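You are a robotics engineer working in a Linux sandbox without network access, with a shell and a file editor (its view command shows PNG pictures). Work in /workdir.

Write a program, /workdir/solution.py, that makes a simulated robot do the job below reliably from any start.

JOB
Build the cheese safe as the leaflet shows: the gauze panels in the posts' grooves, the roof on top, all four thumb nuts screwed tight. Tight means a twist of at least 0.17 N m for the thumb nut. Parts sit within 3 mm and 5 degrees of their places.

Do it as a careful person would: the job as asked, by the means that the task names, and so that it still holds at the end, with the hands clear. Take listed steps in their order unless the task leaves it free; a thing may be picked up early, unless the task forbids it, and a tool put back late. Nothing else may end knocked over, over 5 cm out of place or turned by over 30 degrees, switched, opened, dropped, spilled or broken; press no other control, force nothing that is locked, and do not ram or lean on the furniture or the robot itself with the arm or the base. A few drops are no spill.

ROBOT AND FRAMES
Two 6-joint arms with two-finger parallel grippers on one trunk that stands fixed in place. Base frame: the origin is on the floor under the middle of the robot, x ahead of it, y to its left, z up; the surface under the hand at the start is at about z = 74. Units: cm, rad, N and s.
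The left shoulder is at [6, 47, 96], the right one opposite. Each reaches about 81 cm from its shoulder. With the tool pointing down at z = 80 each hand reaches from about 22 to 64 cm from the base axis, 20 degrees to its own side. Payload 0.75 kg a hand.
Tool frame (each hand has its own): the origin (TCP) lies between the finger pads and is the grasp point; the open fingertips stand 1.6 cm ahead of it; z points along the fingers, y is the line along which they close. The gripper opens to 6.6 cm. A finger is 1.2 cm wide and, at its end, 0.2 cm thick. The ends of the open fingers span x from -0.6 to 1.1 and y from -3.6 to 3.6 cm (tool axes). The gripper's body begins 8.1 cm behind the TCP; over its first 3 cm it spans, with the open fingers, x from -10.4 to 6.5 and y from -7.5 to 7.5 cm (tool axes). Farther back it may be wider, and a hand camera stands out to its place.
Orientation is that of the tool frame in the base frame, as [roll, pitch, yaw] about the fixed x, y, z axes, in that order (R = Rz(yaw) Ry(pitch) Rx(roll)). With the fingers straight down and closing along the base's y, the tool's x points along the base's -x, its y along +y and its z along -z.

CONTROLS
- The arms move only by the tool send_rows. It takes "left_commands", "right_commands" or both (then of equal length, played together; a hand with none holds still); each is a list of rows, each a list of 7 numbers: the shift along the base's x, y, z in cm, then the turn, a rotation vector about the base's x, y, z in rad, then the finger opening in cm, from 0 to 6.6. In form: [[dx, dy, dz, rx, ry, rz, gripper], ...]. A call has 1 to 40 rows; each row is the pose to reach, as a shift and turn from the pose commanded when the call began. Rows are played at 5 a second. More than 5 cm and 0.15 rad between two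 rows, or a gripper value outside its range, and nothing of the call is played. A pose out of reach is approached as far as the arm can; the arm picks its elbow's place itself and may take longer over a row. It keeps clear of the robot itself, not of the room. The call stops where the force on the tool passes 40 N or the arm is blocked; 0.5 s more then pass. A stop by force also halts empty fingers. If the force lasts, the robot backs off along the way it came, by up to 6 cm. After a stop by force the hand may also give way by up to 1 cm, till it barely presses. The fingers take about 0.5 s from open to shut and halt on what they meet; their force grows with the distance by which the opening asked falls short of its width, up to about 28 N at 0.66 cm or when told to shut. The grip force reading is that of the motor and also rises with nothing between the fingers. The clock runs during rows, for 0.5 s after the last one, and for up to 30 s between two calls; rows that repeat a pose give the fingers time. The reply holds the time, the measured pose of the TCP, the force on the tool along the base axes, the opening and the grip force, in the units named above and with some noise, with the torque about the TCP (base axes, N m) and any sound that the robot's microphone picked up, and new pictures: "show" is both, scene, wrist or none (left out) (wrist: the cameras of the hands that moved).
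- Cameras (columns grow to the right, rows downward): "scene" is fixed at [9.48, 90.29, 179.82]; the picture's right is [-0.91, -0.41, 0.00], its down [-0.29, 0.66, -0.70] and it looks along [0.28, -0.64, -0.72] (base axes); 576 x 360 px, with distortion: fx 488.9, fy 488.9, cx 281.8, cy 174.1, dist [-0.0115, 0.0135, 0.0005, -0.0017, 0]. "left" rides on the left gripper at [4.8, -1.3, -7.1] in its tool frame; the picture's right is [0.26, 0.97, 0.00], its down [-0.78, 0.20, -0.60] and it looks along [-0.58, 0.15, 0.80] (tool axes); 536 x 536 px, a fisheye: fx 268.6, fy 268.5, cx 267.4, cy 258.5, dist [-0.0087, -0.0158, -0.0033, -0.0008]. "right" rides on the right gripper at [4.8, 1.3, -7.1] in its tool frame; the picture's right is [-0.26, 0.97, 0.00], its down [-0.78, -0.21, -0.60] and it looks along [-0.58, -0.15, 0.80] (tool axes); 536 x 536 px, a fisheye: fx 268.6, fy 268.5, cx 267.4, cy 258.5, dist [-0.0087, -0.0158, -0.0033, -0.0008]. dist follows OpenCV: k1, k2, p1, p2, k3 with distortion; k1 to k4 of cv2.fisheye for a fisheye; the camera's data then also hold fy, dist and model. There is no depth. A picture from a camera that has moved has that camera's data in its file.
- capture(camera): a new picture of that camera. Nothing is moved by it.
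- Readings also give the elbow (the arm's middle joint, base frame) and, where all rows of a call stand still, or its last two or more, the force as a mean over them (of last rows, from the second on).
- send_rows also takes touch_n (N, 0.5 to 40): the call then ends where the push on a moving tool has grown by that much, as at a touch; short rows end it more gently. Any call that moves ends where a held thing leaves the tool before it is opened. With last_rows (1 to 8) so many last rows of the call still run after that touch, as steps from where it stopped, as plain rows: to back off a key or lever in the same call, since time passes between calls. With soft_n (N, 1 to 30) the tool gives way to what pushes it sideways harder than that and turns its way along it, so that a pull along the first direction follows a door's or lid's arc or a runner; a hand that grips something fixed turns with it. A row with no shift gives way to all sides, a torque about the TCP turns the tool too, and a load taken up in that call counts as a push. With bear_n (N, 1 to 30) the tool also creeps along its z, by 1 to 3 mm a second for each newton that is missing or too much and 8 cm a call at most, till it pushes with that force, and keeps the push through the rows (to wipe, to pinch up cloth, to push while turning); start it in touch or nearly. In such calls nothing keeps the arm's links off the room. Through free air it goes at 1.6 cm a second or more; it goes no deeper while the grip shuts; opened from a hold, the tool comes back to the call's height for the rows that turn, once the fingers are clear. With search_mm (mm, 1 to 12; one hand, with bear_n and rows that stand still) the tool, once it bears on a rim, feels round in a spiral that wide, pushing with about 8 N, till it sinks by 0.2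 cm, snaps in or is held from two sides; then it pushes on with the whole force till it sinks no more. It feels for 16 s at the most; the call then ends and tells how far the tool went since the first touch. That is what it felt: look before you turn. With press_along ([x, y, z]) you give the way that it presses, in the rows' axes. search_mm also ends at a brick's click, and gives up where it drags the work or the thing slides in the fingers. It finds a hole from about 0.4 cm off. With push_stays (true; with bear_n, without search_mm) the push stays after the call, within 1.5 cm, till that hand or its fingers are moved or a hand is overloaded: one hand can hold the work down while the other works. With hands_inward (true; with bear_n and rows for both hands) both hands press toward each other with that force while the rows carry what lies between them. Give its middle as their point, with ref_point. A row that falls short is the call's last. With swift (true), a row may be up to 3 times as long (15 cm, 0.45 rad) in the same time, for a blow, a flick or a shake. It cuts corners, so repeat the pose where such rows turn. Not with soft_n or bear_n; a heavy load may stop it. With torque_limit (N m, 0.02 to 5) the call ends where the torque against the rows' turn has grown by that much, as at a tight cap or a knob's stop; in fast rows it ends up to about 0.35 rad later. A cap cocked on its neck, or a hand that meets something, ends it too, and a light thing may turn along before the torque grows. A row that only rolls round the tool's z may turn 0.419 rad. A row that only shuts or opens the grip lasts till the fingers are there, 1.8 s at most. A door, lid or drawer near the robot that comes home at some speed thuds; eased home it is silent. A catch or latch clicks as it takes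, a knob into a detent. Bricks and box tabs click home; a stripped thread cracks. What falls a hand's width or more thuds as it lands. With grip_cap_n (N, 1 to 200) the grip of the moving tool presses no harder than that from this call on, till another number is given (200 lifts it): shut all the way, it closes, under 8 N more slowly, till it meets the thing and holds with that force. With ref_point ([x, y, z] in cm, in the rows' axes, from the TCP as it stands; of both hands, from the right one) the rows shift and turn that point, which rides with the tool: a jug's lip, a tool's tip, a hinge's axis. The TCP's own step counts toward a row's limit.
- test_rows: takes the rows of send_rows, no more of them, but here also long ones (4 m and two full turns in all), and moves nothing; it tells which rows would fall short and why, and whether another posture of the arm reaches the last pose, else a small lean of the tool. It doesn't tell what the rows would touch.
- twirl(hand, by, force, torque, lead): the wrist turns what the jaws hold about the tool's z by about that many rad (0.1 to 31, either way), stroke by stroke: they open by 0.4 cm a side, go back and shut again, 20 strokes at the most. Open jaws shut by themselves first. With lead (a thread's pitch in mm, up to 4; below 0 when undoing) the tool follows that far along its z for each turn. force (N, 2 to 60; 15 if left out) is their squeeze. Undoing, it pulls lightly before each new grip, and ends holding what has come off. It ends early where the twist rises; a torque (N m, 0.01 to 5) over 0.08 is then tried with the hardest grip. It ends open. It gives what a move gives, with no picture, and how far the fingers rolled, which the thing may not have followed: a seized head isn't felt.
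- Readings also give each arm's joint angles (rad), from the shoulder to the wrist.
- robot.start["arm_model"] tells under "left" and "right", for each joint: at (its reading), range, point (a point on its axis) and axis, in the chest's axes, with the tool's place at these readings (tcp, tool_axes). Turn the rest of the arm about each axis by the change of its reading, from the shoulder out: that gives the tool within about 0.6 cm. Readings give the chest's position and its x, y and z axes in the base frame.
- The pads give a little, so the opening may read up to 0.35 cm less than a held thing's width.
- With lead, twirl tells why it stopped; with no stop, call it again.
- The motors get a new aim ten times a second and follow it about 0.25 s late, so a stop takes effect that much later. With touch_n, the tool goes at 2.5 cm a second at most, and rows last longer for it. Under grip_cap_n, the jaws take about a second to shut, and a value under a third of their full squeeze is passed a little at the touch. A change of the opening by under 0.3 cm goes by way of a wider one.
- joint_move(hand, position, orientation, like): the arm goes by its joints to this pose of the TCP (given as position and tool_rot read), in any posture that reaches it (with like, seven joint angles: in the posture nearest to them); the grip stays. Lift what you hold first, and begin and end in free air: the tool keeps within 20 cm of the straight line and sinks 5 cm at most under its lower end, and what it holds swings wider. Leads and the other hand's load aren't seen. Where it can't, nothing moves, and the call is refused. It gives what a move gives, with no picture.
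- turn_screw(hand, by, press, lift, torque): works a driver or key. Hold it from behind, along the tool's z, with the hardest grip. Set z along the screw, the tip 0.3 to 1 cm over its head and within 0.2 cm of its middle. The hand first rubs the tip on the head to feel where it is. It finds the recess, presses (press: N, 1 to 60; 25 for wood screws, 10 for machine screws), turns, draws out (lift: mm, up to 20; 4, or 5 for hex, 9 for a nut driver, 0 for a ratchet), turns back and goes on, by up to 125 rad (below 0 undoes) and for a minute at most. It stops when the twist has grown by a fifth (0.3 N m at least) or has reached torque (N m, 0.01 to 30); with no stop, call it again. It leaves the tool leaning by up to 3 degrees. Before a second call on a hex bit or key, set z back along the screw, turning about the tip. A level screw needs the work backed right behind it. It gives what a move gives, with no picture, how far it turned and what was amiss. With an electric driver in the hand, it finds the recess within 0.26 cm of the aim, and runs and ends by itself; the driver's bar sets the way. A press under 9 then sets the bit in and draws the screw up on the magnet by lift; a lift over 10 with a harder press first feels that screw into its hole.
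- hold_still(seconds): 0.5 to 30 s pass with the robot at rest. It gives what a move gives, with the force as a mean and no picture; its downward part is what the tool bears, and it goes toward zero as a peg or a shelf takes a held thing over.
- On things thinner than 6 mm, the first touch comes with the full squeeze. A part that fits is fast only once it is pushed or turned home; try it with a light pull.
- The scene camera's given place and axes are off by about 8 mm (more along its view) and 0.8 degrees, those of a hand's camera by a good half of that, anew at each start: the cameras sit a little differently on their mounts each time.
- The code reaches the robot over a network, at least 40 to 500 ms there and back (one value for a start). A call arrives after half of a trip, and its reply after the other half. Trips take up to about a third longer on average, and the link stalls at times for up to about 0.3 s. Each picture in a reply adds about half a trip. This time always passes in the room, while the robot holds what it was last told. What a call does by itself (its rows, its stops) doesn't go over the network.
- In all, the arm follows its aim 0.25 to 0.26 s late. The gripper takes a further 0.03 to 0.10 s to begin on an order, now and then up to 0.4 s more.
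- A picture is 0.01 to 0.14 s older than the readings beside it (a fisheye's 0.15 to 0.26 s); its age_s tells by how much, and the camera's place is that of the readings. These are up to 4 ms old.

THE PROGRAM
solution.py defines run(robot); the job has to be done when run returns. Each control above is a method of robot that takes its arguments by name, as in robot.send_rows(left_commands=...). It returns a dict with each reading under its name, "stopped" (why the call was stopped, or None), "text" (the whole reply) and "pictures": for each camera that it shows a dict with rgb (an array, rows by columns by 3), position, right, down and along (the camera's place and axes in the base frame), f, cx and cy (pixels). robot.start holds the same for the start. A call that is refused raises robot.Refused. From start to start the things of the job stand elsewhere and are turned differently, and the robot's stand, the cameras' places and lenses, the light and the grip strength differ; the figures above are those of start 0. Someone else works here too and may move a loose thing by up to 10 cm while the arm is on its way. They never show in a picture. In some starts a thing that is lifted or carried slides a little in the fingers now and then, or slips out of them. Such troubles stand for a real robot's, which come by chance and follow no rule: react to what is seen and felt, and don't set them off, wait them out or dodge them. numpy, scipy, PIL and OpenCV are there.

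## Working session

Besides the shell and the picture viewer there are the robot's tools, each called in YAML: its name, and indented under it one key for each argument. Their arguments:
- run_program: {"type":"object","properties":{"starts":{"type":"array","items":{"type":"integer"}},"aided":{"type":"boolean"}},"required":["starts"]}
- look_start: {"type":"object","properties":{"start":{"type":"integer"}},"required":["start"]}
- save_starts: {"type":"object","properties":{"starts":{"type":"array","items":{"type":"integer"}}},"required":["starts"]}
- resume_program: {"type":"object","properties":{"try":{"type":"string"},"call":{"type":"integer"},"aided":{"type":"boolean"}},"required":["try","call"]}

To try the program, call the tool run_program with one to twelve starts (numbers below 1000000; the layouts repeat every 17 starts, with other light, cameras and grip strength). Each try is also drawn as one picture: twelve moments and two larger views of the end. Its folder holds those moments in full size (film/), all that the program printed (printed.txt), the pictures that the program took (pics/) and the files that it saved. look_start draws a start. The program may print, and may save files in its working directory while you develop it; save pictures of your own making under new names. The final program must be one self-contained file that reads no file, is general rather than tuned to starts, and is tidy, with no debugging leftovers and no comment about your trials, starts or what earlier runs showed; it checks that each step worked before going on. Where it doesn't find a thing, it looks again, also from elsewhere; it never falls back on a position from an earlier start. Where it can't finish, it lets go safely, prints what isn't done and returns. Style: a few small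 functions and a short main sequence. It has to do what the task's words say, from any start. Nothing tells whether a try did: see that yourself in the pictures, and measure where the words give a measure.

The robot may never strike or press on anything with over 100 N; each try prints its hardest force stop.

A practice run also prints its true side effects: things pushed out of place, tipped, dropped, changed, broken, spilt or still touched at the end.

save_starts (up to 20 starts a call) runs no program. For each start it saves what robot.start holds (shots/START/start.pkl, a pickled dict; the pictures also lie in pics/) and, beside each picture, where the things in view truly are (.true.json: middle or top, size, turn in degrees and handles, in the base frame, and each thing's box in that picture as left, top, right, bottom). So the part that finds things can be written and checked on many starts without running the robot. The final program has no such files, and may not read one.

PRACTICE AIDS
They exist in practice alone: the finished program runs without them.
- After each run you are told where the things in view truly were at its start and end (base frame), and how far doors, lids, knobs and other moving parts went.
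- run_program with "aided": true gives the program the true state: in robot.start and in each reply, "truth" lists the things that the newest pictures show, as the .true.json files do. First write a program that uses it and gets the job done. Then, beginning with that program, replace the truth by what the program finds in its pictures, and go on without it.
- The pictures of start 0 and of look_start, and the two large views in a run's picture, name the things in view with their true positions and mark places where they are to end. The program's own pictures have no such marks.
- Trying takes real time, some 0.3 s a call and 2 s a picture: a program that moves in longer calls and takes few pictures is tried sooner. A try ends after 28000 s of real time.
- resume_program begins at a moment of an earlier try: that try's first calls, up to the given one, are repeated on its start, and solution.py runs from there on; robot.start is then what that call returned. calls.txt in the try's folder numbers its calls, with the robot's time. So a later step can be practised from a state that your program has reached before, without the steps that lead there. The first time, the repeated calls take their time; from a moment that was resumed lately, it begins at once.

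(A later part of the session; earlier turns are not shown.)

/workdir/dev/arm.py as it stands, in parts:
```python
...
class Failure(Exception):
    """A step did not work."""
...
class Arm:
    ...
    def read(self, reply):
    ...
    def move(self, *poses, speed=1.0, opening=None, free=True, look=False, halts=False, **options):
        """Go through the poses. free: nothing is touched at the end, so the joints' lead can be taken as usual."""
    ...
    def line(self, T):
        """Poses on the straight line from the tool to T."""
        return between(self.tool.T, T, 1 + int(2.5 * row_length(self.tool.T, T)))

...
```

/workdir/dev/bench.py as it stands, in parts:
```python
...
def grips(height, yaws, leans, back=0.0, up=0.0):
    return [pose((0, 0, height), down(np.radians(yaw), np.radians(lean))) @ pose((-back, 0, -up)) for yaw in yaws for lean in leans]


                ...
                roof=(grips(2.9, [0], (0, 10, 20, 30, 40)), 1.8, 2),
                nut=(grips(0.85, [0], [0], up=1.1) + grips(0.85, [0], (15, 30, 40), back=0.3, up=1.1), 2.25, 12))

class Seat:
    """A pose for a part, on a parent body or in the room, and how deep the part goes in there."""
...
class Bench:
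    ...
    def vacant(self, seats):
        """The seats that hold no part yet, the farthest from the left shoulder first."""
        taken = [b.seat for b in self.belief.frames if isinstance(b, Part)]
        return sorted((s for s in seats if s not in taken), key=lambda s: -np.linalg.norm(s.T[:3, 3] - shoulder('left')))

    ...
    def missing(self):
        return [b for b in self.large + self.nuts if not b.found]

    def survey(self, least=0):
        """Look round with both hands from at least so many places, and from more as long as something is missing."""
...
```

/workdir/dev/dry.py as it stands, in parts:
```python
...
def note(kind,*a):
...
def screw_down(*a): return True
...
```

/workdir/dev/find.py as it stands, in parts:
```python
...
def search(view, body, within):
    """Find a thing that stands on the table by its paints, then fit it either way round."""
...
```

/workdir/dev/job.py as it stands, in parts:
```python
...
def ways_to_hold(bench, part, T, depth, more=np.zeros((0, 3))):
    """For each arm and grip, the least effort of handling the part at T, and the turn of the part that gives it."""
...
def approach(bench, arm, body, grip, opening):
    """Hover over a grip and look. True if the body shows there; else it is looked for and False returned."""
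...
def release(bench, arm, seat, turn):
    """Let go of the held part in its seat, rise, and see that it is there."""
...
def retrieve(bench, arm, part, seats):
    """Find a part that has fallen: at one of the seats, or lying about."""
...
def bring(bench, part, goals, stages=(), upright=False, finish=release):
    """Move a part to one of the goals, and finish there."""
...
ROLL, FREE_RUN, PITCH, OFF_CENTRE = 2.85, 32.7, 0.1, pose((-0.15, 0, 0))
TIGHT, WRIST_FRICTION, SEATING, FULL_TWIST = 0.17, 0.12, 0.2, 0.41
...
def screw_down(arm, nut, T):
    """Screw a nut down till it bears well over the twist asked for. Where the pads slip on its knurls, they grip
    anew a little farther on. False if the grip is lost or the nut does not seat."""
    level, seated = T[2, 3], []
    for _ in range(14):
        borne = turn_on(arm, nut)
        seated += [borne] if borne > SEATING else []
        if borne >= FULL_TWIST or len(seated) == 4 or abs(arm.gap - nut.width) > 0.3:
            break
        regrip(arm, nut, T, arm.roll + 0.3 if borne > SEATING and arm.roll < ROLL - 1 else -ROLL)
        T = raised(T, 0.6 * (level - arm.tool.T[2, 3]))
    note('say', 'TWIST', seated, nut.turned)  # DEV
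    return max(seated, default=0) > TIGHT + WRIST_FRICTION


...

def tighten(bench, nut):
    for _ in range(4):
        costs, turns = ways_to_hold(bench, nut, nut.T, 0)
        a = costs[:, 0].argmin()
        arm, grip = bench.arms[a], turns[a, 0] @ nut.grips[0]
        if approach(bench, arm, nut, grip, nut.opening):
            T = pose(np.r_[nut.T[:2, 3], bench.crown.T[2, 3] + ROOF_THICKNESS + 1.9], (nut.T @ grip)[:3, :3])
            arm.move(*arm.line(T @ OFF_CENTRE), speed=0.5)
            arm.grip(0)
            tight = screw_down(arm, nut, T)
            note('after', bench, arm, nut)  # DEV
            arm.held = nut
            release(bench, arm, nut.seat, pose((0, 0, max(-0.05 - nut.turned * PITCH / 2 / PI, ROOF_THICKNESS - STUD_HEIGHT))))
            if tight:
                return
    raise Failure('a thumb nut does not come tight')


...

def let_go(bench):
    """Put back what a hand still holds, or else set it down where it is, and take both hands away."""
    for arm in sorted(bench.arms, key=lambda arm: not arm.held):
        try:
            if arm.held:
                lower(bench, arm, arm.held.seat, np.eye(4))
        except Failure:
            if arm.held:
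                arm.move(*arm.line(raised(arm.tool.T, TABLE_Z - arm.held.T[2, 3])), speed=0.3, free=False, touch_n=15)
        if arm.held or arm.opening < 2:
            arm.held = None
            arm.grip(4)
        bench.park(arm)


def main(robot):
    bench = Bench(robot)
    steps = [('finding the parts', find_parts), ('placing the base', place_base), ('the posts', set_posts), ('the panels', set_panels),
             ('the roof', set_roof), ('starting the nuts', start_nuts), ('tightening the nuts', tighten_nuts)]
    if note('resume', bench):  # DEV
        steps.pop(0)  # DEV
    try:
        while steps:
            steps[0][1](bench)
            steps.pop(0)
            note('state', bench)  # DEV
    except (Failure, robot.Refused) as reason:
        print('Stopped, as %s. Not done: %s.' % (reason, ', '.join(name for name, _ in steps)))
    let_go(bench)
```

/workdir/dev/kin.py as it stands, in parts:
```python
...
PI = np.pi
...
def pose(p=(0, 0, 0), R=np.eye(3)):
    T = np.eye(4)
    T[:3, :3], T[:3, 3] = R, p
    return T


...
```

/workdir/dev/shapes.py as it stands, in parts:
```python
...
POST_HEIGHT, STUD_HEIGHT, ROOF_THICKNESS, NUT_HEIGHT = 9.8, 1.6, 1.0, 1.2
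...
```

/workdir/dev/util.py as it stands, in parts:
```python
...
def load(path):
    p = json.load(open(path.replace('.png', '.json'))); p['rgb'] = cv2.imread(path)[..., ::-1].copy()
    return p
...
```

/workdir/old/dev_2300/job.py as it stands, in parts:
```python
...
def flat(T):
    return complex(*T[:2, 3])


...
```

```bash
cd /workdir && cat dev/kin.py dev/shapes.py dev/vis.py dev/find.py
```

```text
import cv2
import numpy as np
from scipy.ndimage import maximum_filter1d
from scipy.spatial import ConvexHull
from scipy.spatial.transform import Rotation

# ---------------------------------------------------------------- poses and arm kinematics

PI = np.pi
SIDE = {'left': -1.0, 'right': 1.0}
UPPER_ARM, FOREARM, HAND = np.array([5.955, 0, 30.0]), 30.0, 19.97
LOW = np.array([-3.054, -1.815, 0.035, -3.054, -1.832, -3.054])
HIGH = np.array([3.054, 1.221, 3.106, 3.054, 2.199, 3.054])


def rot_x(a):
    return np.array([[1, 0, 0], [0, np.cos(a), -np.sin(a)], [0, np.sin(a), np.cos(a)]])


def rot_y(a):
    return np.array([[np.cos(a), 0, np.sin(a)], [0, 1, 0], [-np.sin(a), 0, np.cos(a)]])


def rot_z(a):
    return np.array([[np.cos(a), -np.sin(a), 0], [np.sin(a), np.cos(a), 0], [0, 0, 1]])


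def pose(p=(0, 0, 0), R=np.eye(3)):
    T = np.eye(4)
    T[:3, :3], T[:3, 3] = R, p
    return T


def inv(T):
    return pose(-T[:3, :3].T @ T[:3, 3], T[:3, :3].T)


def apply(T, points):
    return np.asarray(points, float) @ T[:3, :3].T + T[:3, 3]


def rotvec(R):
    return Rotation.from_matrix(R).as_rotvec()


def twist(x):
    return pose(x[:3], cv2.Rodrigues(np.array(x[3:], float))[0])


def untwist(T):
    return np.r_[T[:3, 3], rotvec(T[:3, :3])]


def adjoint(T):
    """Carries a small shift and turn from the frame T into its parent's."""
    return np.block([[T[:3, :3], np.cross(T[:3, 3], T[:3, :3].T).T], [np.zeros((3, 3)), T[:3, :3]]])


def raised(T, height):
    return pose((0, 0, height)) @ T


def flat(T):
    return complex(*T[:2, 3])


def heading(T):
    return np.arctan2(T[1, 0], T[0, 0])


def down(yaw, lean=0.0):
    """The tool pointing down, its camera looking toward yaw; lean tips the fingers that way."""
    return rot_z(yaw) @ rot_y(PI - lean)


def shoulder(hand):
    return np.array([6, -47 * SIDE[hand], 96])


def fk(hand, q):
    s = SIDE[hand]
    waist = rot_z(s * q[0])
    forearm = waist @ rot_y(q[1] + q[2])
    R = forearm @ rot_z(s * q[3]) @ rot_y(q[4]) @ rot_z(s * q[5])
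    return pose(shoulder(hand) + waist @ rot_y(q[1]) @ UPPER_ARM + forearm[:, 2] * FOREARM + R[:, 2] * HAND, R)


def ik(hand, T):
    """Elbow-up, wrist-down joint angles for a tool pose; the arm is stretched where it is out of reach."""
    s, wrist = SIDE[hand], T[:3, 3] - HAND * T[:3, 2] - shoulder(hand)
    upper, crook = np.linalg.norm(UPPER_ARM), np.arctan2(UPPER_ARM[0], UPPER_ARM[2])
    bend = np.arccos(np.clip((wrist @ wrist - upper ** 2 - FOREARM ** 2) / (2 * upper * FOREARM), -1, 1))
    waist = np.arctan2(wrist[1], wrist[0])
    lift = np.arctan2(np.hypot(*wrist[:2]), wrist[2]) - np.arctan2(FOREARM * np.sin(bend), upper + FOREARM * np.cos(bend))
    W = (rot_z(waist) @ rot_y(lift + bend)).T @ T[:3, :3]
    return np.array([s * waist, lift - crook, bend + crook, s * np.arctan2(W[1, 2], W[0, 2]),
                     np.arccos(np.clip(W[2, 2], -1, 1)), s * np.arctan2(W[2, 1], -W[2, 0])])


def read_tool(reply, hand):
    return pose(reply[hand + '_position'], Rotation.from_euler('xyz', reply[hand + '_tool_rot']).as_matrix())


# ---------------------------------------------------------------- shapes

TABLE_Z = 74.0
COLOUR = dict(table=(95, 130, 170), wood=(222, 192, 135), pale=(228, 198, 160), post=(205, 170, 125), slate=(82, 92, 112),
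              hole=(52, 40, 27), green=(95, 155, 118), gauze=(135, 130, 125), brass=(170, 135, 70), knurl=(75, 65, 40),
              handle=(125, 85, 70), finger=(28, 28, 30))
PAINT = {name: i for i, name in enumerate(COLOUR)}
RGB = np.array(list(COLOUR.values()), float)
MIRRORS = [PAINT['brass'], PAINT['knurl']]


def solid(points, paint, edges=None):
    """A convex solid: its corners, face planes, edges (all, or those listed by corner) and paint."""
    points = np.array(points, float)
    planes = np.unique(ConvexHull(points).equations.round(6) + 0.0, axis=0)
    on = np.abs(points @ planes[:, :3].T + planes[:, 3]) < 1e-3
    if edges is None:
        edges = np.argwhere(np.triu(on.astype(int) @ on.T >= 2, 1))
    return points, planes, points[np.array(edges, int).reshape(-1, 2)], PAINT[paint]


def box(x, y, z, paint, edges=None):
    x, y, z = (span(0, v) if np.isscalar(v) else v for v in (x, y, z))
    return solid([(a, b, c) for a in x for b in y for c in z], paint, edges)


def ring(x, y, z, width, sides):
    r = width / 2 * (1 + (PI / sides) ** 2 / 3)
    return [(x + r * np.cos(a), y + r * np.sin(a), z) for a in np.arange(sides) * 2 * PI / sides]


def disc(x, y, width, z, paint, sides=12):
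    return solid(ring(x, y, z[0], width, sides) + ring(x, y, z[1], width, sides), paint)


def span(middle, size):
    return middle - size / 2, middle + size / 2


def panel_shape(length):
    stiles = [box(span(s * (length / 2 - 0.7), 1.4), 0.6, (0, 9.7), 'green') for s in (-1, 1)]
    rails = [box(length - 2.8, 0.6, z, 'green') for z in ((0, 1.2), (8.5, 9.7))]
    return stiles + rails + [box(length - 2.8, 0.1, (1.2, 8.5), 'gauze', ())]


def finger_shape(side):
    """The pointed end with the three edges that show, and a block that hides the rest; y counts from the pad."""
    tip = [(-0.18, 0.004, 1.567), (0.818, 0.004, 1.567), (0.818, 0.132, 1.567), (-1.776, 0.439, -3), (1.439, 1.462, -1.5),
           (-1.776, 1.6, -3), (1.439, 0.3, -1.5)]
    rest = [(x, y, z) for x in (-1.5, 1.9) for y, z in ((0.5, -1.5), (2.2, -0.8), (6, -3.5))]
    rest += [(x, y, -6.5) for x in (-3.5, 2.5) for y in (0, 6)] + [(-2.2, 0.3, -3)]
    return [solid(np.multiply(tip, (1, side, 1)), 'finger', ((0, 1), (0, 3), (2, 4))),
            solid(np.multiply(rest, (1, side, 1)), 'finger', ())]


# Origins: the top of the base and of the holders, a post's shoulder, the underside of the other parts.
CORNERS = np.array([(-1, -1), (1, -1), (1, 1), (-1, 1)]) * (8.5, 6.5)
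POST_HEIGHT, STUD_HEIGHT, ROOF_THICKNESS, NUT_HEIGHT = 9.8, 1.6, 1.0, 1.2
BASE = [box(21.4, 17.4, (-2, 0), 'wood'), box(13.6, 9.6, (-0.3, 0.005), 'slate')]
BASE += [box(span(x, 1.68), span(y, 1.68), (-0.3, 0.005), 'hole') for x, y in CORNERS]
POST = [box(x, y, (0, POST_HEIGHT), 'post') for x, y in (((-1.2, 0.6), (-1.2, 0.6)), ((0.36, 1.2), (0.36, 1.2)),
                                                          ((0.6, 1.2), (-1.2, -0.36)), ((-1.2, -0.36), (0.6, 1.2)))]
POST += [box(1.6, 1.6, (-1.3, 0), 'post'), disc(0, 0, 0.6, (POST_HEIGHT, POST_HEIGHT + STUD_HEIGHT), 'brass', 8)]
ROOF = [box(21.4, 17.4, (0, ROOF_THICKNESS), 'wood'), box(6.6, 1.8, (ROOF_THICKNESS, 3.8), 'handle', ())]
ROOF += [disc(x, y, 0.9, (0.4, ROOF_THICKNESS + 0.005), 'hole') for x, y in CORNERS]
NUT = [solid(ring(0, 0, 0, 2.38, 16) + ring(0, 0, 1.07, 2.38, 16) + ring(0, 0, NUT_HEIGHT, 2.18, 16), 'knurl'),
       disc(0, 0, 2.2, (1.1, NUT_HEIGHT + 0.005), 'brass', 16), disc(0, 0, 0.62, (0.6, NUT_HEIGHT + 0.01), 'hole')]
POST_HOLDER, PANEL_HOLDER = [box(22, 5.6, (-2, 0), 'pale')], [box(18.4, 18.4, (-2.2, 0), 'pale')]
POST_SLOTS, PANEL_SLOTS = (-8.25, -2.75, 2.75, 8.25), ((-7.2, 11.7), (-2.4, 15.7), (2.4, 11.7), (7.2, 15.7))


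# ---------------------------------------------------------------- what is known: frames with a joint uncertainty

class Belief:
    """All estimated frames and the covariance of their errors, six numbers each."""

    def __init__(self):
        self.frames, self.cov = [], np.zeros((0, 0))

    def add(self, frame):
        self.frames.append(frame)
        self.cov = np.pad(self.cov, (0, 6))
        return slice(len(self.cov) - 6, len(self.cov))

    def bodies(self):
        return [f for f in self.frames if isinstance(f, Body) and f.root.found]

    def save(self):
        return self.cov.copy(), [(f.state, f.parent, f.found) for f in self.frames]

    def restore(self, saved):
        self.cov = saved[0].copy()
        for f, values in zip(self.frames, saved[1]):
            f.state, f.parent, f.found = values


def sigmas(across, up, tilt, turn):
    return np.array([across, across, up, tilt, tilt, turn])


class Frame:
    """A pose in a parent frame, or in the room."""

    def __init__(self, belief, state, parent, sigma):
        self.belief, self.state, self.parent, self.cols = belief, state, parent, belief.add(self)
        self.found = parent is not None
        self.doubt(sigma)

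    def doubt(self, sigma, keep=1.0, about=np.eye(4)):
        """Add uncertainty about a pose in the frame; with keep under 1 the error is also less tied to what is known."""
        cov, spread = self.belief.cov, adjoint(about) * (sigma + 1e-5)
        cov[self.cols] *= keep
        cov[:, self.cols] *= keep
        cov[self.cols, self.cols] += spread @ spread.T

    def put(self, T, parent, sigma):
        """Start afresh at pose T in the room, riding on parent."""
        self.parent, self.state, self.found = parent, T if parent is None else inv(parent.T) @ T, True
        self.doubt(sigma, keep=0)

    @property
    def T(self):
        return self.state if self.parent is None else self.parent.T @ self.state

    def correct(self, state, error):
        self.state = state @ twist(error)

    def slopes(self):
        """How the frame shifts and turns about the room's origin with each number of the belief."""
        J = np.zeros((6, len(self.belief.cov))) if self.parent is None else self.parent.slopes()
        J[:, self.cols] = adjoint(self.T)
        return J


class Joints(Frame):
    """The end of an arm: the read angles q and, as state, the offsets by which they are wrong."""

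    def __init__(self, belief, hand):
        super().__init__(belief, np.zeros(6), None, np.full(6, 0.05))
        self.hand, self.q = hand, np.zeros(6)

    @property
    def T(self):
        return fk(self.hand, self.q + self.state)

    def correct(self, state, error):
        self.state = state + error

    def slopes(self):
        J, back = np.zeros((6, len(self.belief.cov))), inv(self.T)
        J[:, self.cols] = np.transpose([untwist(fk(self.hand, self.q + self.state + d) @ back) for d in 1e-6 * np.eye(6)]) / 1e-6
        return J


class Body(Frame):
    """A frame with a shape of convex solids. score: the share of its count of edge points that fitted last."""

    def __init__(self, belief, name, solids, state=np.eye(4), parent=None, sigma=np.zeros(6)):
        super().__init__(belief, state, parent, sigma)
        self.name, self.score, self.count = name, 0.0, 0
        self.points, self.planes, self.edges = (np.concatenate([s[i] for s in solids]) for i in range(3))
        self.first = np.cumsum([0] + [len(s[1]) for s in solids[:-1]])
        self.part = np.repeat(np.arange(len(solids)), [len(s[1]) for s in solids])
        self.paint = np.array([s[3] for s in solids])

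    @property
    def root(self):
        return self.parent.root if isinstance(self.parent, Body) else self

    def family(self):
        """The body and all that rides on it."""
        return [self] + [b for f in self.belief.frames if f.parent is self for b in f.family()]

    def gap(self, points):
        """About how far each point is from the body; below zero inside it."""
        P = apply(inv(self.T), points)
        return np.maximum.reduceat(P @ self.planes[:, :3].T + self.planes[:, 3], self.first, -1).min(-1)

    def hit(self, origin, rays):
        """Which rays come near the body; the distance, paint and surface normal where they meet it."""
        T = self.T
        o, d = apply(inv(T), origin), rays @ T[:3, :3] + 1e-12
        a, b = (self.points.min(0) - o) / d, (self.points.max(0) - o) / d
        near = np.flatnonzero(np.minimum(a, b).max(1).clip(0) <= np.maximum(a, b).min(1))
        facing = d[near] @ self.planes[:, :3].T
        t = -(self.planes[:, :3] @ o + self.planes[:, 3]) / facing
        front = np.where(facing < 0, t, -np.inf)
        enter = np.maximum.reduceat(front, self.first, 1)
        leave = np.minimum.reduceat(np.where(facing > 0, t, np.inf), self.first, 1)
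        enter = np.where((enter <= leave) & (enter > 0), enter, np.inf)
        k = enter.argmin(1)
        face = np.where(self.part == k[:, None], front, -np.inf).argmax(1)
        return near, enter.min(1), self.paint[k], self.planes[face, :3] @ T[:3, :3].T

    def outline(self, eye, step):
        """Points on the body's edges, about step rad apart as seen from eye, and the edges' directions."""
        a, b = apply(self.T, self.edges).transpose(1, 0, 2)
        length = np.linalg.norm(b - a, axis=1)
        n = (length / (step * np.linalg.norm((a + b) / 2 - eye, axis=1).clip(7))).astype(int).clip(1)
        k = np.repeat(np.arange(len(n)), n)
        share = (np.arange(len(k)) - (np.cumsum(n) - n)[k] + 0.7) / (n[k] + 0.4)
        return a[k] + share[:, None] * (b - a)[k], ((b - a) / length[:, None])[k]


# ---------------------------------------------------------------- fitting the shapes' edges to a picture

def features(rgb):
    """Brightness, warmth and greenness; the last two hardly change with shade."""
    r, g, b = np.moveaxis(np.asarray(rgb, np.float32), -1, 0)
    s = r + g + b + 30
    return np.stack([0.5 * np.log(s), 2 * (r - b) / s, 1.5 * (2 * g - r - b) / s], -1)


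def sample(image, uv):
    uv = uv.astype(np.float32)
    return cv2.remap(image, uv[..., 0], uv[..., 1], cv2.INTER_LINEAR, borderMode=cv2.BORDER_REPLICATE)


class View:
    """A fisheye picture and the frame of its camera."""

    def __init__(self, picture, camera):
        self.camera, self.rgb = camera, np.ascontiguousarray(picture['rgb'][..., :3]).astype(np.float32)
        self.features = features(cv2.GaussianBlur(self.rgb, (0, 0), 0.7))
        self.f, self.c = np.array([picture['f'], picture['fy']]), np.array([picture['cx'], picture['cy']])
        self.dist = np.asarray(picture['dist'], float)
        self.drawn = {}  # DEV
        v, u = np.indices(self.rgb.shape[:2])
        self.open = (np.hypot(u - self.c[0], v - self.c[1]) < 0.985 * self.f[0]) & (np.minimum(u, v) > 3) & (u < len(u) - 4) & (v < 470)

    def bend(self, angle):
        return np.polyval(np.r_[self.dist[::-1], 1], np.minimum(angle, 1.45) ** 2)

    def pixel(self, points):
        P = apply(inv(self.camera.T), points)
        r = np.hypot(P[..., 0], P[..., 1]) + 1e-9
        angle = np.arctan2(r, P[..., 2])
        return P[..., :2] * (angle * self.bend(angle) / r)[..., None] * self.f + self.c

    def ray(self, uv):
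        m = (np.asarray(uv, float) - self.c) / self.f
        angle = r = np.hypot(m[..., 0], m[..., 1]) + 1e-9
        for _ in range(5):
            angle = r / self.bend(angle)
        return np.concatenate([m * (np.sin(angle) / r)[..., None], np.cos(angle)[..., None]], -1) @ self.camera.T[:3, :3].T

    def sees(self, uv):
        i = np.clip(np.round(uv).astype(int), 0, len(self.open) - 1)
        return self.open[i[..., 1], i[..., 0]]

    def cast(self, bodies, uv):
        return cast(bodies, self.camera.T[:3, 3], self.ray(uv))


def cast(bodies, eye, rays):
    """Distance, paint and normal of what the rays meet; just under the table where they meet no body."""
    far = (TABLE_Z - eye[2]) / np.minimum(rays[:, 2], -0.02) + 5.0
    paint, normal = np.zeros(len(rays), int), np.tile([0, 0, 1.0], (len(rays), 1))
    for body in bodies:
        i, d, p, n = body.hit(eye, rays)
        m = d < far[i]
        far[i[m]], paint[i[m]], normal[i[m]] = d[m], p[m], n[m]
    return far, paint, normal


def visible_edges(view, used):
    """Edge points that should show: place, pixel, normal, owner, the change of colour across, and whether it is clean."""
    eye, bodies = view.camera.T[:3, 3], view.camera.belief.bodies()
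    parts = [b.outline(eye, 4 / view.f[0]) for b in used]
    P, along = (np.concatenate([p[i] for p in parts]) for i in (0, 1))
    owner = np.repeat(np.arange(len(used)), [len(p[0]) for p in parts])
    uv = view.pixel(P)
    t = view.pixel(P + 0.01 * along) - uv
    size = np.linalg.norm(t, axis=1)
    m = view.sees(uv) & (size > 0.003)
    P, uv, owner, n = P[m], uv[m], owner[m], np.c_[-t[m, 1], t[m, 0]] / size[m, None]
    (d0, p0, n0), (d1, p1, n1) = (view.cast(bodies, uv + s * 0.02 * n) for s in (-1, 1))
    shaped = (np.abs(d0 - d1) > 0.15) | ((n0 * n1).sum(1) < 0.6)
    m = ((p0 != p1) | shaped & (p0 != PAINT['finger'])) & (np.abs(np.minimum(d0, d1) - np.linalg.norm(P - eye, axis=1)) < 0.06)
    P, uv, owner, n, p0, p1, n0, n1 = (a[m] for a in (P, uv, owner, n, p0, p1, n0, n1))
    (_, q0, m0), (_, q1, m1) = (view.cast(bodies, uv + s * 1.8 * n) for s in (-1, 1))
    clean = (q0 == p0) & (q1 == p1) & ((m0 * n0).sum(1) > 0.6) & ((m1 * n1).sum(1) > 0.6)
    a, b = (features(RGB[p] * (0.66 + 0.34 * k[:, 2:].clip(0, 1))) for p, k in ((q0, m0), (q1, m1)))
    mirrors = np.isin(q0, MIRRORS) | np.isin(q1, MIRRORS)
    return P, uv, n, owner, np.where(mirrors[:, None] & (q0 != q1)[:, None], (0.21, 0, 0), b - a), clean


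def edge_strength(view, uv, n, change, reach):
    """For each point, how well an edge of the expected kind fits at each offset along its normal."""
    offsets = np.arange(-reach - 1, reach + 1.1, 0.5)
    at, t = uv[:, None] + offsets[:, None] * n[:, None], np.c_[n[:, 1], -n[:, 0]][:, None]
    f = (sample(view.features, at + t) + sample(view.features, at - t)) / 2
    step, size = f[:, 4:] - f[:, :-4], np.linalg.norm(change, axis=1)[:, None]
    signed, total = (step * (change / (size + 1e-6))[:, None]).sum(2).clip(0), np.linalg.norm(step, axis=2) + 1e-6
    g = np.where(size > 0.22, signed ** 2 / total, total)
    g = np.where(g >= maximum_filter1d(g, 5, axis=1), g, 0) * view.sees(at[:, 2:-2])
    return offsets[2:-2], g * g / (g * g + (0.03 + 0.13 * size) ** 2)


def exact_edge(view, uv, n, offset):
    """The sub-pixel offset of the colour step that lies near the given one."""
    t = np.c_[n[:, 1], -n[:, 0]][:, None]
    for _ in range(2):
        at = uv[:, None] + (offset[:, None] + np.linspace(-2, 2, 9))[..., None] * n[:, None]
        c = sample(view.rgb, at + t) + sample(view.rgb, at) + sample(view.rgb, at - t)
        d = c[:, -1:] - c[:, :1]
        level = ((c - c[:, :1]) * d).sum(2) / ((d * d).sum(2) + 1e-3)
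        offset = offset + np.clip(2.25 - 0.5 * level.sum(1), -0.7, 0.7)
    return offset


def rough_match(J, offsets, strength, worth, moved, reach):
    """Random search for the correction that puts most points on edges."""
    rng = np.random.default_rng(0)
    power, ways = np.linalg.eigh(J.T @ J / len(J))
    power, ways = power[-10:].clip(0), ways[:, -10:]
    spread, x = (power > 0.05) / np.sqrt(1 + 2 * power / reach ** 2), np.zeros(10)
    for width in (reach / 4, reach / 7, reach / 12):
        soft = np.minimum(cv2.GaussianBlur(strength.astype(np.float32), (0, 1), 2 * width, sigmaY=0.01) * 5 * width, 1)
        tries = np.r_[[x], x + rng.normal(size=(700, 10)) * spread * rng.uniform(0.2, 1.2, (700, 1))]
        i = np.clip(np.round((tries @ (J @ ways).T - offsets[0]) * 2).astype(int), 0, len(offsets) - 1)
        x = tries[(soft[np.arange(len(J)), i] @ worth - ((tries + moved @ ways) ** 2).sum(1)).argmax()]
        spread = spread / 2
    return ways @ x


def fit(view, used, widest=40):
    """Correct the belief till the edges of the used bodies lie on those in the picture; give the share that does."""
    belief = view.camera.belief
    root = np.linalg.cholesky(belief.cov + 1e-12 * np.eye(len(belief.cov)))
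    states, moved = [f.state for f in belief.frames], np.zeros(len(root))
    for body in used:
        body.score = body.count = 0
    reach = None
    while reach != 3:
        P, uv, n, owner, change, clean = visible_edges(view, used)
        if len(P) < 10:
            return 0.0
        slope = np.stack([((view.pixel(P + 1e-3 * e) - uv) * n).sum(1) / 1e-3 for e in np.eye(3)], 1)
        lever, own = np.c_[slope, np.cross(P, slope)], view.camera.slopes()
        J = np.concatenate([lever[owner == i] @ ((b.slopes() - own) @ root) for i, b in enumerate(used)])
        reach = max(3, round(reach / 2.2)) if reach else int(np.clip(3 + 3.5 * np.sqrt((J * J).sum(1).mean()), 8, widest))
        offsets, strength = edge_strength(view, uv, n, change, reach)
        contrast = np.linalg.norm(change, axis=1)
        x = rough_match(J, offsets, strength, np.clip(contrast / 0.35, 0.2, 1), moved, reach) if reach > 5 else np.zeros(len(root))
        for width in (2.5, 1.5, 1.0) if reach > 3 else (1.2, 0.8):
            k = (strength * np.exp(-0.5 * ((offsets - (J @ x)[:, None]) / (1.5 * width)) ** 2)).argmax(1)
            found, sure = offsets[k] if reach > 4 else exact_edge(view, uv, n, offsets[k]), strength[np.arange(len(k)), k]
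            for _ in range(3):
                miss = found - J @ x
                weight = sure * np.where(clean, 1, 0.15) / (1 + (miss / (0.7 * width)) ** 2) ** 2
                H = J.T * weight @ J + np.eye(len(root))
                x = np.linalg.solve(H, J.T * weight @ found - moved)
        moved = moved + x
        for frame, state in zip(belief.frames, states):
            frame.correct(state, root[frame.cols] @ moved)
    belief.cov = root @ np.linalg.solve(H, root.T)
    good, told = (sure > 0.3) & (np.abs(miss) < 1.0), contrast > 0.15
    for i, body in enumerate(used):
        body.count = (told & (owner == i)).sum()
        body.score = good[told & (owner == i)].sum() / max(body.count, 1)
    view.drawn[used[0]] = (uv + (J @ x)[:, None] * n, good, np.sqrt(moved @ moved))  # DEV
    return good[told].sum() / max(told.sum(), 10)
# ---------------------------------------------------------------- finding things in a picture

CELL, PATCH = 0.5, 36
LOOSE = sigmas(4, 0.02, 0.001, 0.2)
GRID = np.stack(np.meshgrid(np.arange(0, 100, CELL), np.arange(-85, 85, CELL), indexing='ij'), -1)


def could_be(paint, f):
    """Which features fit a paint."""
    _, warm, green = np.moveaxis(f, -1, 0)
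    wood = (warm > 0.08) & (green < 0.15)
    return dict(table=(warm < -0.08) & (green < 0.1), slate=(warm < 0.05) & (green < 0.1), wood=wood, post=wood,
                pale=(warm > -0.08) | (green > 0.1), green=green > 0.12, handle=(warm > 0.05) & (green < -0.01))[paint]


def from_above(view, z, hiding):
    """The picture's features on the level z, cell by cell, and where that level shows past the hiding bodies."""
    P = np.dstack([GRID, np.full(GRID.shape[:2], z)])
    uv, eye = view.pixel(P), view.camera.T[:3, 3]
    steep = np.linalg.norm(P - eye, axis=2) < 1.9 * (eye[2] - TABLE_Z) + 5
    return sample(view.features, uv), view.sees(uv) & steep & (sample(hiding, (uv - 2) / 4) == 0)


def covered(view, bodies):
    """A coarse mask of what the bodies hide in the picture."""
    uv = np.stack(np.meshgrid(*[np.arange(2.0, len(view.open), 4)] * 2), -1)
    mask = (view.cast(bodies, uv.reshape(-1, 2))[1] > 0).reshape(uv.shape[:2])
    return cv2.dilate(mask.astype(np.uint8), np.ones((3, 3)))


def template(body):
    """A body, its load and the table round it from straight above: for each paint some points and their height."""
    size, eye = body.points.max(0) + 3, body.T[:3, 3] + (0, 0, 1e4)
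    points = np.random.default_rng(0).uniform(-1, 1, (2500, 3)) * size * (1, 1, 0)
    far, paint, _ = cast(body.family(), eye, (apply(body.T, points) - eye) / 1e4)
    for name in ('table', 'slate', 'wood', 'post', 'pale', 'green', 'handle'):
        m = (paint == PAINT[name]) & ((name != 'table') | (np.abs(points) > size - 2).any(1))
        if m.sum() > 15:
            yield name, points[m][:80, :2], max(TABLE_Z, eye[2] - np.median(far[m]))


def best_match(view, body, within):
    """The pose on the table, at most that far from the body's, where its paints fit the picture best."""
    hiding, layers = covered(view, [b for b in body.belief.bodies() if b.root is not body]), []
    for paint, points, z in template(body):
        f, seen = from_above(view, z, hiding)
        fits = could_be(paint, f).astype(np.uint8)
        layers.append((np.pad(np.where(seen, 2 * cv2.dilate(fits, np.ones((3, 3))) + fits, 1), PATCH), points))
    best, near = (0.0, body.T), np.linalg.norm(GRID - body.T[:2, 3], axis=2) < within
    for yaw in np.radians(np.arange(0, 360, 6)):
        score = near.astype(np.float32)
        for value, points in layers:
            cells = np.round(points @ rot_z(yaw)[:2, :2].T / CELL).astype(int) + PATCH
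            score *= sum(value[i:i + near.shape[0], j:j + near.shape[1]] for i, j in cells) / np.float32(3 * len(cells))
        k = np.unravel_index(score.argmax(), score.shape)
        if score[k] > best[0]:
            best = score[k], pose(np.r_[GRID[k], body.T[2, 3]], rot_z(yaw))
    return best


def nut_spots(view, z):
    """Places on the level z, likeliest first, where a small round patch stands out from an even ground."""
    on_table = z < TABLE_Z + 0.5
    hiding = [b for b in view.camera.belief.bodies() if on_table or b.name in ('finger', 'nut')]
    f, seen = from_above(view, z + 0.8, covered(view, hiding))
    ground = cv2.medianBlur(np.clip(100 * (f - (3, 0, 0)) + 128, 0, 255).astype(np.uint8), 13) / 100 + (1.72, -1.28, -1.28)
    odd = np.minimum(np.linalg.norm(f - ground, axis=2) / 0.2, 1)
    r = np.hypot(*np.mgrid[-6:7, -6:7]) * CELL
    inside, around = (lambda a, m=m: cv2.filter2D(a.astype(np.float32), -1, m / m.sum()) for m in (r < 1.2, (r > 2.1) & (r < 3.1)))
    score = (inside(odd * seen) - 1.5 * around(odd * seen) / (around(seen) + 0.01)) * (around(seen) > 0.4)
    score *= could_be('table' if on_table else 'wood', ground)
    peaks = np.argwhere((score > 0.5) & (score == cv2.dilate(score, np.ones((7, 7)))))
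    return [(score[i, j], pose(np.r_[GRID[i, j], z])) for i, j in sorted(peaks, key=lambda k: -score[k[0], k[1]])]


def lock(view, bodies, enough=0.3, widest=40):
    """Fit the bodies; undo the fit unless enough of their edges agree."""
    belief = view.camera.belief
    saved = belief.save()
    if fit(view, bodies, widest) < enough:
        belief.restore(saved)
        return False
    return True


def nudge(view, body, T):
    """Take it that the body shows at T: the camera was off if it can have been by so much, else the body is new there."""
    belief, p = body.belief, body.T[:3, 3]
    J = body.slopes() - view.camera.slopes()
    J = np.r_[(J[:3] + np.cross(J[3:].T, p).T)[:2], J[5:]]
    miss = np.r_[(T[:3, 3] - p)[:2], heading(T @ inv(body.T))]
    pull = np.linalg.solve(J @ belief.cov @ J.T + np.diag([0.5, 0.5, 0.1]) ** 2, miss)
    if body.found and miss @ pull < 12:
        body.doubt(sigmas(0.3, 0, 0, 0.03))
        for frame in belief.frames:
            frame.correct(frame.state, belief.cov[frame.cols] @ J.T @ pull)
    else:
        body.put(T, None, LOOSE)


def search(view, body, within):
    """Find a thing that stands on the table by its paints, then fit it either way round."""
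    belief = body.belief
    likeness, T = best_match(view, body, within)
    if likeness < 0.5:
        return False
    T = T if np.cos(heading(T @ inv(body.T))) > 0 else T @ pose(R=rot_z(PI))
    saved, results = belief.save(), []
    for turn, handicap in ((0, 0), (PI, 0.05)):
        nudge(view, body, T @ pose(R=rot_z(turn)))
        results.append((fit(view, body.family(), 16) - handicap, belief.save()))
        belief.restore(saved)
    score, state = max(results, key=lambda r: r[0])
    note('search', body, likeness, [r[0] for r in results])  # DEV
    if score > 0.45:
        belief.restore(state)
    return score > 0.45


def find_nut(view, nut, near, within):
    """Find a nut that lies on the level of a place, at most that far from it."""
    saved, nut.found = nut.belief.save(), False
    for likeness, T in nut_spots(view, near[2])[:6]:
        if np.linalg.norm(T[:3, 3] - near) < within:
            nut.put(T, None, LOOSE * (1, 1, 1, 1, 1, 0))
            if lock(view, [nut], 1.25 - likeness, 8):
                return True
    nut.belief.restore(saved)
    return False
```

```bash
cd /workdir && python3 - <<'P'
import glob,re
for d in sorted(glob.glob('runs/0[12]*')):
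    try: L=open(d+'/trace.txt').read().split('\n')
    except: continue
    out=[]; first=False
    for l in L:
        w=l.split()
        if len(w)>3 and w[2]=='pick': first=True; name=w[3]; pz=float(re.search(r'\[(\S+) (\S+) (\S+)\|',l).group(3)); gap=w[-1]
        if len(w)>3 and w[2]=='at' and first:
            m=re.search(r'in hand \[\s*(\S+)\s+(\S+)\s+([^\s\]]+)',l)
            if m: out.append('%s %.1f'%(name[:2],float(m.group(3))-pz)); first=False
        if 'left the tool' in l: out.append('OUT(%s %s)'%(name,gap))
    if out: print(d[5:],', '.join(out))
import pickle,numpy as np
L=pickle.load(open('runs/028_start74/log.pkl','rb'))
C=[l for l in L if l['kind']=='call']
for i in range(217,224):
    r=C[i]['reply']; print(i+1,r['clock'],r['left_position'],r['left_finger_gap'],r['left_grip_force'],len(C[i]['kw'].get('left_commands',[])), [ (t['centre'],t['tilt']) for t in r.get('truth',[]) if 'nut' in t['name']])
print(C[221]['reply']['text'][:1500])
print(np.round(C[221]['kw']['left_commands'],2)[:12])
P
```

```text
Traceback (most recent call last):
  File "<stdin>", line 11, in <module>
ValueError: could not convert string to float: '2.74|3091'
```

```bash
cd /workdir && python3 - <<'P'
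import glob,re
for d in sorted(glob.glob('runs/0[12]*')):
    try: L=open(d+'/trace.txt').read().split('\n')
    except: continue
    out=[]; first=False
    for l in L:
        w=l.split()
        if len(w)>3 and w[2]=='pick':
            m=re.search(r'\[(\S+) (\S+) ([^\s|]+)\|',l)
            if m: first=True; name=w[3]; pz=float(m.group(3)); gap=w[-1]
        if len(w)>3 and w[2]=='at' and first:
            m=re.search(r'in hand \[\s*(\S+)\s+(\S+)\s+([^\s\]]+)',l)
            if m: out.append('%s %.1f'%(name[:2],float(m.group(3))+pz)); first=False
        if 'left the tool' in l: out.append('OUT(%s %s)'%(name,gap))
    if out: print(d[5:],', '.join(out))
import pickle,numpy as np
L=pickle.load(open('runs/028_start74/log.pkl','rb'))
C=[l for l in L if l['kind']=='call']
for i in range(217,224):
    r=C[i]['reply']; print(i+1,r['clock'],r['left_position'],r['left_finger_gap'],r['left_grip_force'],len(C[i]['kw'].get('left_commands',[])), [ (t['centre'],t['tilt']) for t in r.get('truth',[]) if 'nut' in t['name']])
print(C[221]['reply']['text'][:1500])
print(np.round(C[221]['kw']['left_commands'],2)[:12])
P
```

```text
Traceback (most recent call last):
  File "<stdin>", line 13, in <module>
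ValueError: could not convert string to float: '2.74|3091'
```

```bash
cd /workdir && python3 - <<'P'
import glob,re
for d in sorted(glob.glob('runs/0[12]*')):
    try: L=open(d+'/trace.txt').read().split('\n')
    except: continue
    out=[]; first=False
    for l in L:
        w=l.split()
        if len(w)>3 and w[2]=='pick':
            m=re.search(r'\[(\S+) (\S+) ([^\s|]+)\|',l)
            if m: first=True; name=w[3]; pz=float(m.group(3)); gap=w[-1]
        if len(w)>3 and w[2]=='at' and first:
            m=re.search(r'in hand \[\s*(\S+)\s+(\S+)\s+([^\s\]|]+)',l)
            if m: out.append('%s %.1f'%(name[:2],float(m.group(3))+pz)); first=False
        if 'left the tool' in l: out.append('OUT(%s %s)'%(name,gap))
    if out: print(d[5:],', '.join(out))
import pickle,numpy as np
L=pickle.load(open('runs/028_start74/log.pkl','rb'))
C=[l for l in L if l['kind']=='call']
for i in range(217,224):
    r=C[i]['reply']; print(i+1,r['clock'],r['left_position'],r['left_finger_gap'],r['left_grip_force'],len(C[i]['kw'].get('left_commands',[])), [ (t['centre'],t['tilt']) for t in r.get('truth',[]) if 'nut' in t['name']])
print(C[221]['reply']['text'][:1500])
print(np.round(C[221]['kw']['left_commands'],2)[:12])
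P
```

```text
018_start52 ro 2.9
019_start26 po 8.6, po 8.6, po 8.5, po 8.6, pa 9.2, pa 9.1, pa 9.2, pa 9.1, ro 2.9, nu 2.0, nu 1.9, nu 2.0, nu 1.9, nu 1.9, nu 1.9, nu 2.0, nu 1.9
020_start60 po 8.7, po 8.6, po 9.1, po 8.6, pa 9.1, pa 9.3, pa 9.2, pa 9.2, ro 2.8, nu 2.0, nu 2.0, nu 2.0, nu 1.9, OUT(nut 2.36), OUT(nut 2.36), OUT(nut 2.36), OUT(nut 2.36)
021_start60 ro 2.9, nu 2.0, nu 1.9, OUT(nut 2.23), OUT(nut 2.23), nu 2.0, nu 1.9
022_start60 ro 2.9, nu 1.9, nu 1.9, nu 2.0, nu 1.9, nu 2.0, nu 2.0, OUT(nut 2.32)
023_start69 po 8.7, po 8.6, po 8.6, po 8.6, pa 9.2, pa 9.3, pa 9.2, pa 9.5, ro 2.9, nu 2.0, nu 2.2, nu 2.1, nu 2.3, nu 2.1, nu 2.2, nu 2.1, OUT(nut 2.23), OUT(nut 2.23), OUT(nut 2.23), OUT(nut 2.23)
025_start69 OUT(nut 2.23), OUT(nut 2.23), OUT(nut 2.23), OUT(nut 2.23)
028_start74 po 8.6, po 8.6, po 8.7, po 8.8, po 8.7, pa 9.5, pa 9.2, pa 9.2, pa 9.3, ro 2.9, nu 2.0, nu 2.1, nu 2.3, nu 2.1, nu 2.2, OUT(nut 2.23), nu 2.1
218 801.5 [34.09, 11.0, 93.98] 3.97 0.1 15 [([46.9, 13.2, 87.9], 0), ([34.3, 11.1, 87.4], 0), ([43.3, -3.5, 87.9], 0), ([30.6, -0.7, 87.9], 0)]
219 805.1 [34.08, 10.94, 88.99] 3.97 0.0 7 [([46.9, 13.2, 87.9], 0), ([34.3, 11.1, 87.4], 0), ([43.3, -3.5, 87.9], 0), ([30.6, -0.7, 87.9], 0)]
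220 806.5 [34.05, 10.94, 88.95] 2.23 33.0 2 [([46.9, 13.2, 87.9], 0), ([34.3, 11.0, 87.4], 0), ([43.3, -3.5, 87.9], 0), ([30.6, -0.7, 87.9], 0)]
221 808.2 [34.04, 10.93, 89.94] 2.23 32.9 5 [([46.9, 13.2, 87.9], 0), ([34.3, 11.0, 88.4], 0), ([43.3, -3.5, 87.9], 0), ([30.6, -0.7, 87.9], 0)]
222 810.9 [33.98, 15.86, 91.03] 0.0 25.8 9 [([46.9, 13.2, 87.9], 0), ([33.6, 12.7, 87.4], 0), ([43.3, -3.5, 87.9], 0), ([30.6, -0.7, 87.9], 0)]
223 813.3 [33.74, 15.91, 101.64] 6.58 0.0 8 [([46.9, 13.2, 87.9], 0), ([33.6, 12.7, 87.4], 0), ([43.3, -3.5, 87.9], 0), ([30.6, -0.7, 87.9], 0)]
224 815.8 [33.78, 15.89, 101.76] 6.58 0.1 1 [([46.9, 13.2, 87.9], 0), ([33.6, 12.7, 87.4], 0), ([43.3, -3.5, 87.9], 0), ([30.6, -0.7, 87.9], 0)]
clock: 810.9
left_position: [33.98, 15.86, 91.03]
left_tool_rot: [-3.098, 0.011, 2.409]
left_contact_force: [-0.5, 0.4, -1.6]
left_mean force: [1.41, -2.72, 5.41]
left_wrist_torque: [-0.22, -0.26, 0.0]
left_finger_gap: 0.0
left_grip_force: 25.8
left_joint angles: [0.819, 0.284, 0.0, 1.702, 0.047, 1.141, 0.066]
left_elbow: [15.78, 36.6, 122.93]
right_position: [27.25, -44.77, 101.21]
right_tool_rot: [3.136, 0.03, -3.068]
right_contact_force: [-0.3, 0.1, 0.2]
right_mean force: [5.6, 0.86, -0.11]
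right_wrist_torque: [-0.1, -0.05, 0.01]
right_finger_gap: 4.02
right_grip_force: 0.1
right_joint angles: [0.101, -0.494, 0.0, 2.201, 0.003, 1.405, 0.026]
right_elbow: [-2.9, -47.92, 125.1]
left joints allow a turn about the tool's z of: [3.142, -2.967]
chest position: [0.0, -0.0, 96.0]
chest axes: [[1.0, 0.0, 0.0], [0.0, 1.0, 0.0], [0.0, 0.0, 1.0]]
stopped in row 9 (left hand): the held thing left the tool; the commanded pose is now the measured one
[[-0.01  0.01  0.5   0.    0.   -0.    0.  ]
 [-0.08  0.06  2.    0.    0.   -0.    0.  ]
 [-0.02  0.42  4.36  0.01 -0.   -0.01  0.  ]
 [-0.27  4.09  3.72  0.01 -0.01 -0.    0.  ]
 [-0.32  5.31  2.44  0.01 -0.    0.    0.  ]
 [-0.35  5.37 -0.53  0.03  0.02  0.01  0.  ]
 [-0.35  5.38 -1.03  0.04  0.02  0.01  0.  ]
 [-0.35  5.38 -1.03  0.04  0.02  0.01  0.  ]
 [-0.35  5.38 -1.03  0.04  0.02  0.01  0.  ]]
```

```bash
cd /workdir && python3 - <<'P'
import re
s=open('dev/job.py').read()
old=s[s.index("def tighten(bench, nut):"):s.index("def let_go(bench):")]
new='''def tighten(bench, stud):
    """Screw down the nut that is on a stud. False if it is not tight then."""
    nut = next(nut for nut in bench.nuts if nut.seat is stud)
    costs, turns = ways_to_hold(bench, nut, nut.T, 0)
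    a = costs[:, 0].argmin()
    arm, grip = bench.arms[a], turns[a, 0] @ nut.grips[0]
    if not approach(bench, arm, nut, grip, nut.opening):
        return False
    T = pose(np.r_[nut.T[:2, 3], bench.crown.T[2, 3] + ROOF_THICKNESS + 1.9], (nut.T @ grip)[:3, :3])
    arm.move(*arm.line(T @ OFF_CENTRE), speed=0.5)
    arm.grip(0)
    borne = screw_down(arm, nut, T) - WRIST_FRICTION
    arm.held = nut
    try:
        release(bench, arm, stud, pose((0, 0, max(-0.05 - nut.turned * PITCH / 2 / PI, ROOF_THICKNESS - STUD_HEIGHT))))
    except Slipped:
        retrieve(bench, arm, nut, [stud])
    print('A thumb nut has borne a twist of about %.2f N m.' % max(borne, 0))
    return borne > TIGHT and nut.seat is stud


def start_nuts(bench):
    bench.survey()
    if bench.missing():
        raise Failure('a thumb nut is not to be seen')
    stages = [Seat(bench.roof, pose((x, y, ROOF_THICKNESS))) for x in (-3.5, 3.5) for y in (-5.5, 5.5)]
    for stud in bench.vacant(bench.studs):
        nut = min((n for n in bench.nuts if n.seat not in bench.studs), key=lambda n: abs(flat(n.T) - flat(stud.T)))
        bring(bench, nut, [stud], stages, upright=True, finish=start_nut)
        note('state', bench)  # DEV


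def set_nuts(bench):
    """Start all four nuts, then tighten them crosswise."""
    loose = bench.studs[::2] + bench.studs[1::2]
    for _ in range(12):
        start_nuts(bench)
        if tighten(bench, loose[0]):
            loose.pop(0)
        if not loose:
            return
    raise Failure('a thumb nut does not come tight')


'''
s=s.replace(old,new)
s=s.replace("""    anew a little farther on. False if the grip is lost or the nut does not seat.\"\"\"""","""    anew a little farther on. Gives the highest torque that was read.\"\"\"""")
s=s.replace("    return max(seated, default=0) > TIGHT + WRIST_FRICTION\n","    return max(seated, default=0)\n")
s=s.replace("""('the roof', set_roof), ('starting the nuts', start_nuts), ('tightening the nuts', tighten_nuts)]""","""('the roof', set_roof), ('the thumb nuts', set_nuts)]""")
open('dev/job.py','w').write(s)
s=open('dev/bench.py').read()
s=s.replace("nut=(grips(0.85, [0], [0], up=1.1) +","nut=(grips(0.85, [0], [0], up=0.98) +")
open('dev/bench.py','w').write(s)
P
grep -n "tighten\|start_nuts" dev/dry.py dev/x*.py | head; cat dev/dry.py | head -80
```

```text
dev/x1.py:7:        bring(bench, nut, [stud], stages, upright=True, finish=tighten)
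dev/x2.py:17:def tighten(bench, arm, seat, turn):
dev/x2.py:51:        bring(bench, nut, [stud], stages, upright=True, finish=tighten)
dev/x3.py:40:def tighten(bench, arm, seat, turn):
dev/x7.py:22:        if n is not nut: tighten(bench, n)
dev/x7.py:23:    tighten(bench, nut)
# kinematic dry run of the job from the stored surveys: no pictures, perfect moves; reports near-collisions
exec(open('/workdir/dev/util.py').read())
src=open('/workdir/dev/devhead.py').read(); exec(src[src.index('def all_seats'):]); exec(src[src.index('def fmt'):src.index('def say')])
VERB='-v' in sys.argv
def extra(r): return ''
class Fake:
    class Refused(Exception): pass
    def __init__(s,start): s.start=start; s.r=dict(start,pictures=None); s.t=0; s.calls=0; s.worst=(9,''); s.nv=0
    def put(s,h,T):
        s.r=dict(s.r); s.r[h+'_position']=T[:3,3]; s.r[h+'_tool_rot']=Rotation.from_matrix(T[:3,:3]).as_euler('xyz')
    def send_rows(s,**kw):
        for h in SIDE:
            rows=kw.get(h+'_commands')
            if not rows: continue
            A=bench.arms[h=='right']; T0=read_tool(s.r,h); rows=np.array(rows); assert len(rows)<=40
            pts=obstacles(bench,T0[:3,3],A.held) if 0 else np.concatenate([np.r_[b.outline(np.array([40,0,170.]),.015)[0]] for b in bench.things(A.held)])
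            for r in rows:
                T=pose(T0[:3,3]+r[:3],Rotation.from_rotvec(r[3:6]).as_matrix()@T0[:3,:3]); Tt=fk(h,ik(h,T)+A.joints.state)@A.tool.state
                x,y,z=apply(inv(Tt),pts).T
                c=min(np.max([np.abs(x+1.95)-8.45,np.abs(y)-7.5,z+8.1],0).min(),np.max([np.abs(x-5)-2,np.abs(y)-3.5,z+5.8],0).min())
                if c<s.worst[0]: s.worst=(round(c,1),'hand %s c%d %s'%(h,s.calls,A.held and A.held.name))
                if A.held and len(rows)>12 and kw.get('show'):
                    P=apply(Tt@A.held.state@inv(A.held.T),A.held.outline(np.array([40,0,170.]),.01)[0])
                    c=min(b.gap(P).min() for b in bench.things(A.held))
                    if c<min(s.worst[0],.15) and np.linalg.norm(r[:3])>1.5: s.worst=(round(c,1),'load %s c%d'%(A.held.name,s.calls))
            s.put(h,T); s.r[h+'_finger_gap']=rows[-1,6] or s.width; s.t+=len(rows)*.2+.7; s.calls+=1
        return s.r
    def twirl(s,**kw): return dict(s.r,**{'fingers rolled':3})
def note(kind,*a):
    if kind=='say':
        if a[0]=='route': rb.width=dict(post=2.3,panel=.5,roof=1.8,nut=2.25)[a[1]]; line.append('%s%s%.0f%s:%.0f'%(a[1][:2],a[3][0].upper(),a[5],'' if a[-1] else '*',a[2]))
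        if a[0]=='slide': rb.width=1.36; line.append('slide%s%.2f:%.0f'%(a[3][0].upper(),a[2],a[1]))
        if a[0]=='site': line.append('(%.0f,%.0f,%.0f c%.0f e%.0f)'%(a[1][0].real,a[1][0].imag,a[2][0],a[3],a[6]))
        if VERB: print(rb.calls,*map(fmt,a))
    if kind=='resume':
        global bench; bench=a[0]; load_state(bench,pickle.load(open(f'/workdir/dev/survey/{L}.pkl','rb')),False)
        for A in bench.arms: rb.put(A.hand,fk(A.hand,A.joints.q))
        for A in bench.arms: A.read(rb.r); A.aim=A.neutral()
        return True
Arm.play=lambda s,q:np.zeros((2,6))
def nolook(s,arm,wanted=None):
    rb.nv+=1
    for b in s.things(): b.score=1
    return None,s.things()
def screw_down(*a): return True
SHOW={}
Bench.look=nolook
for a in sys.argv[1:]:
    if a.endswith(".py"): exec(open(a).read())
for L in [int(a) for a in sys.argv[1:] if a.isdigit()]:
    rb=Fake(pickle.load(open(f'/workdir/shots/{L}/start.pkl','rb'))); line=[]; t0=time.time(); main(rb)
    print(L,' '.join(line),'| t%.0f c%d v%d'%(rb.t,rb.calls,rb.nv),rb.worst,'%.0fs'%(time.time()-t0),flush=True)
```

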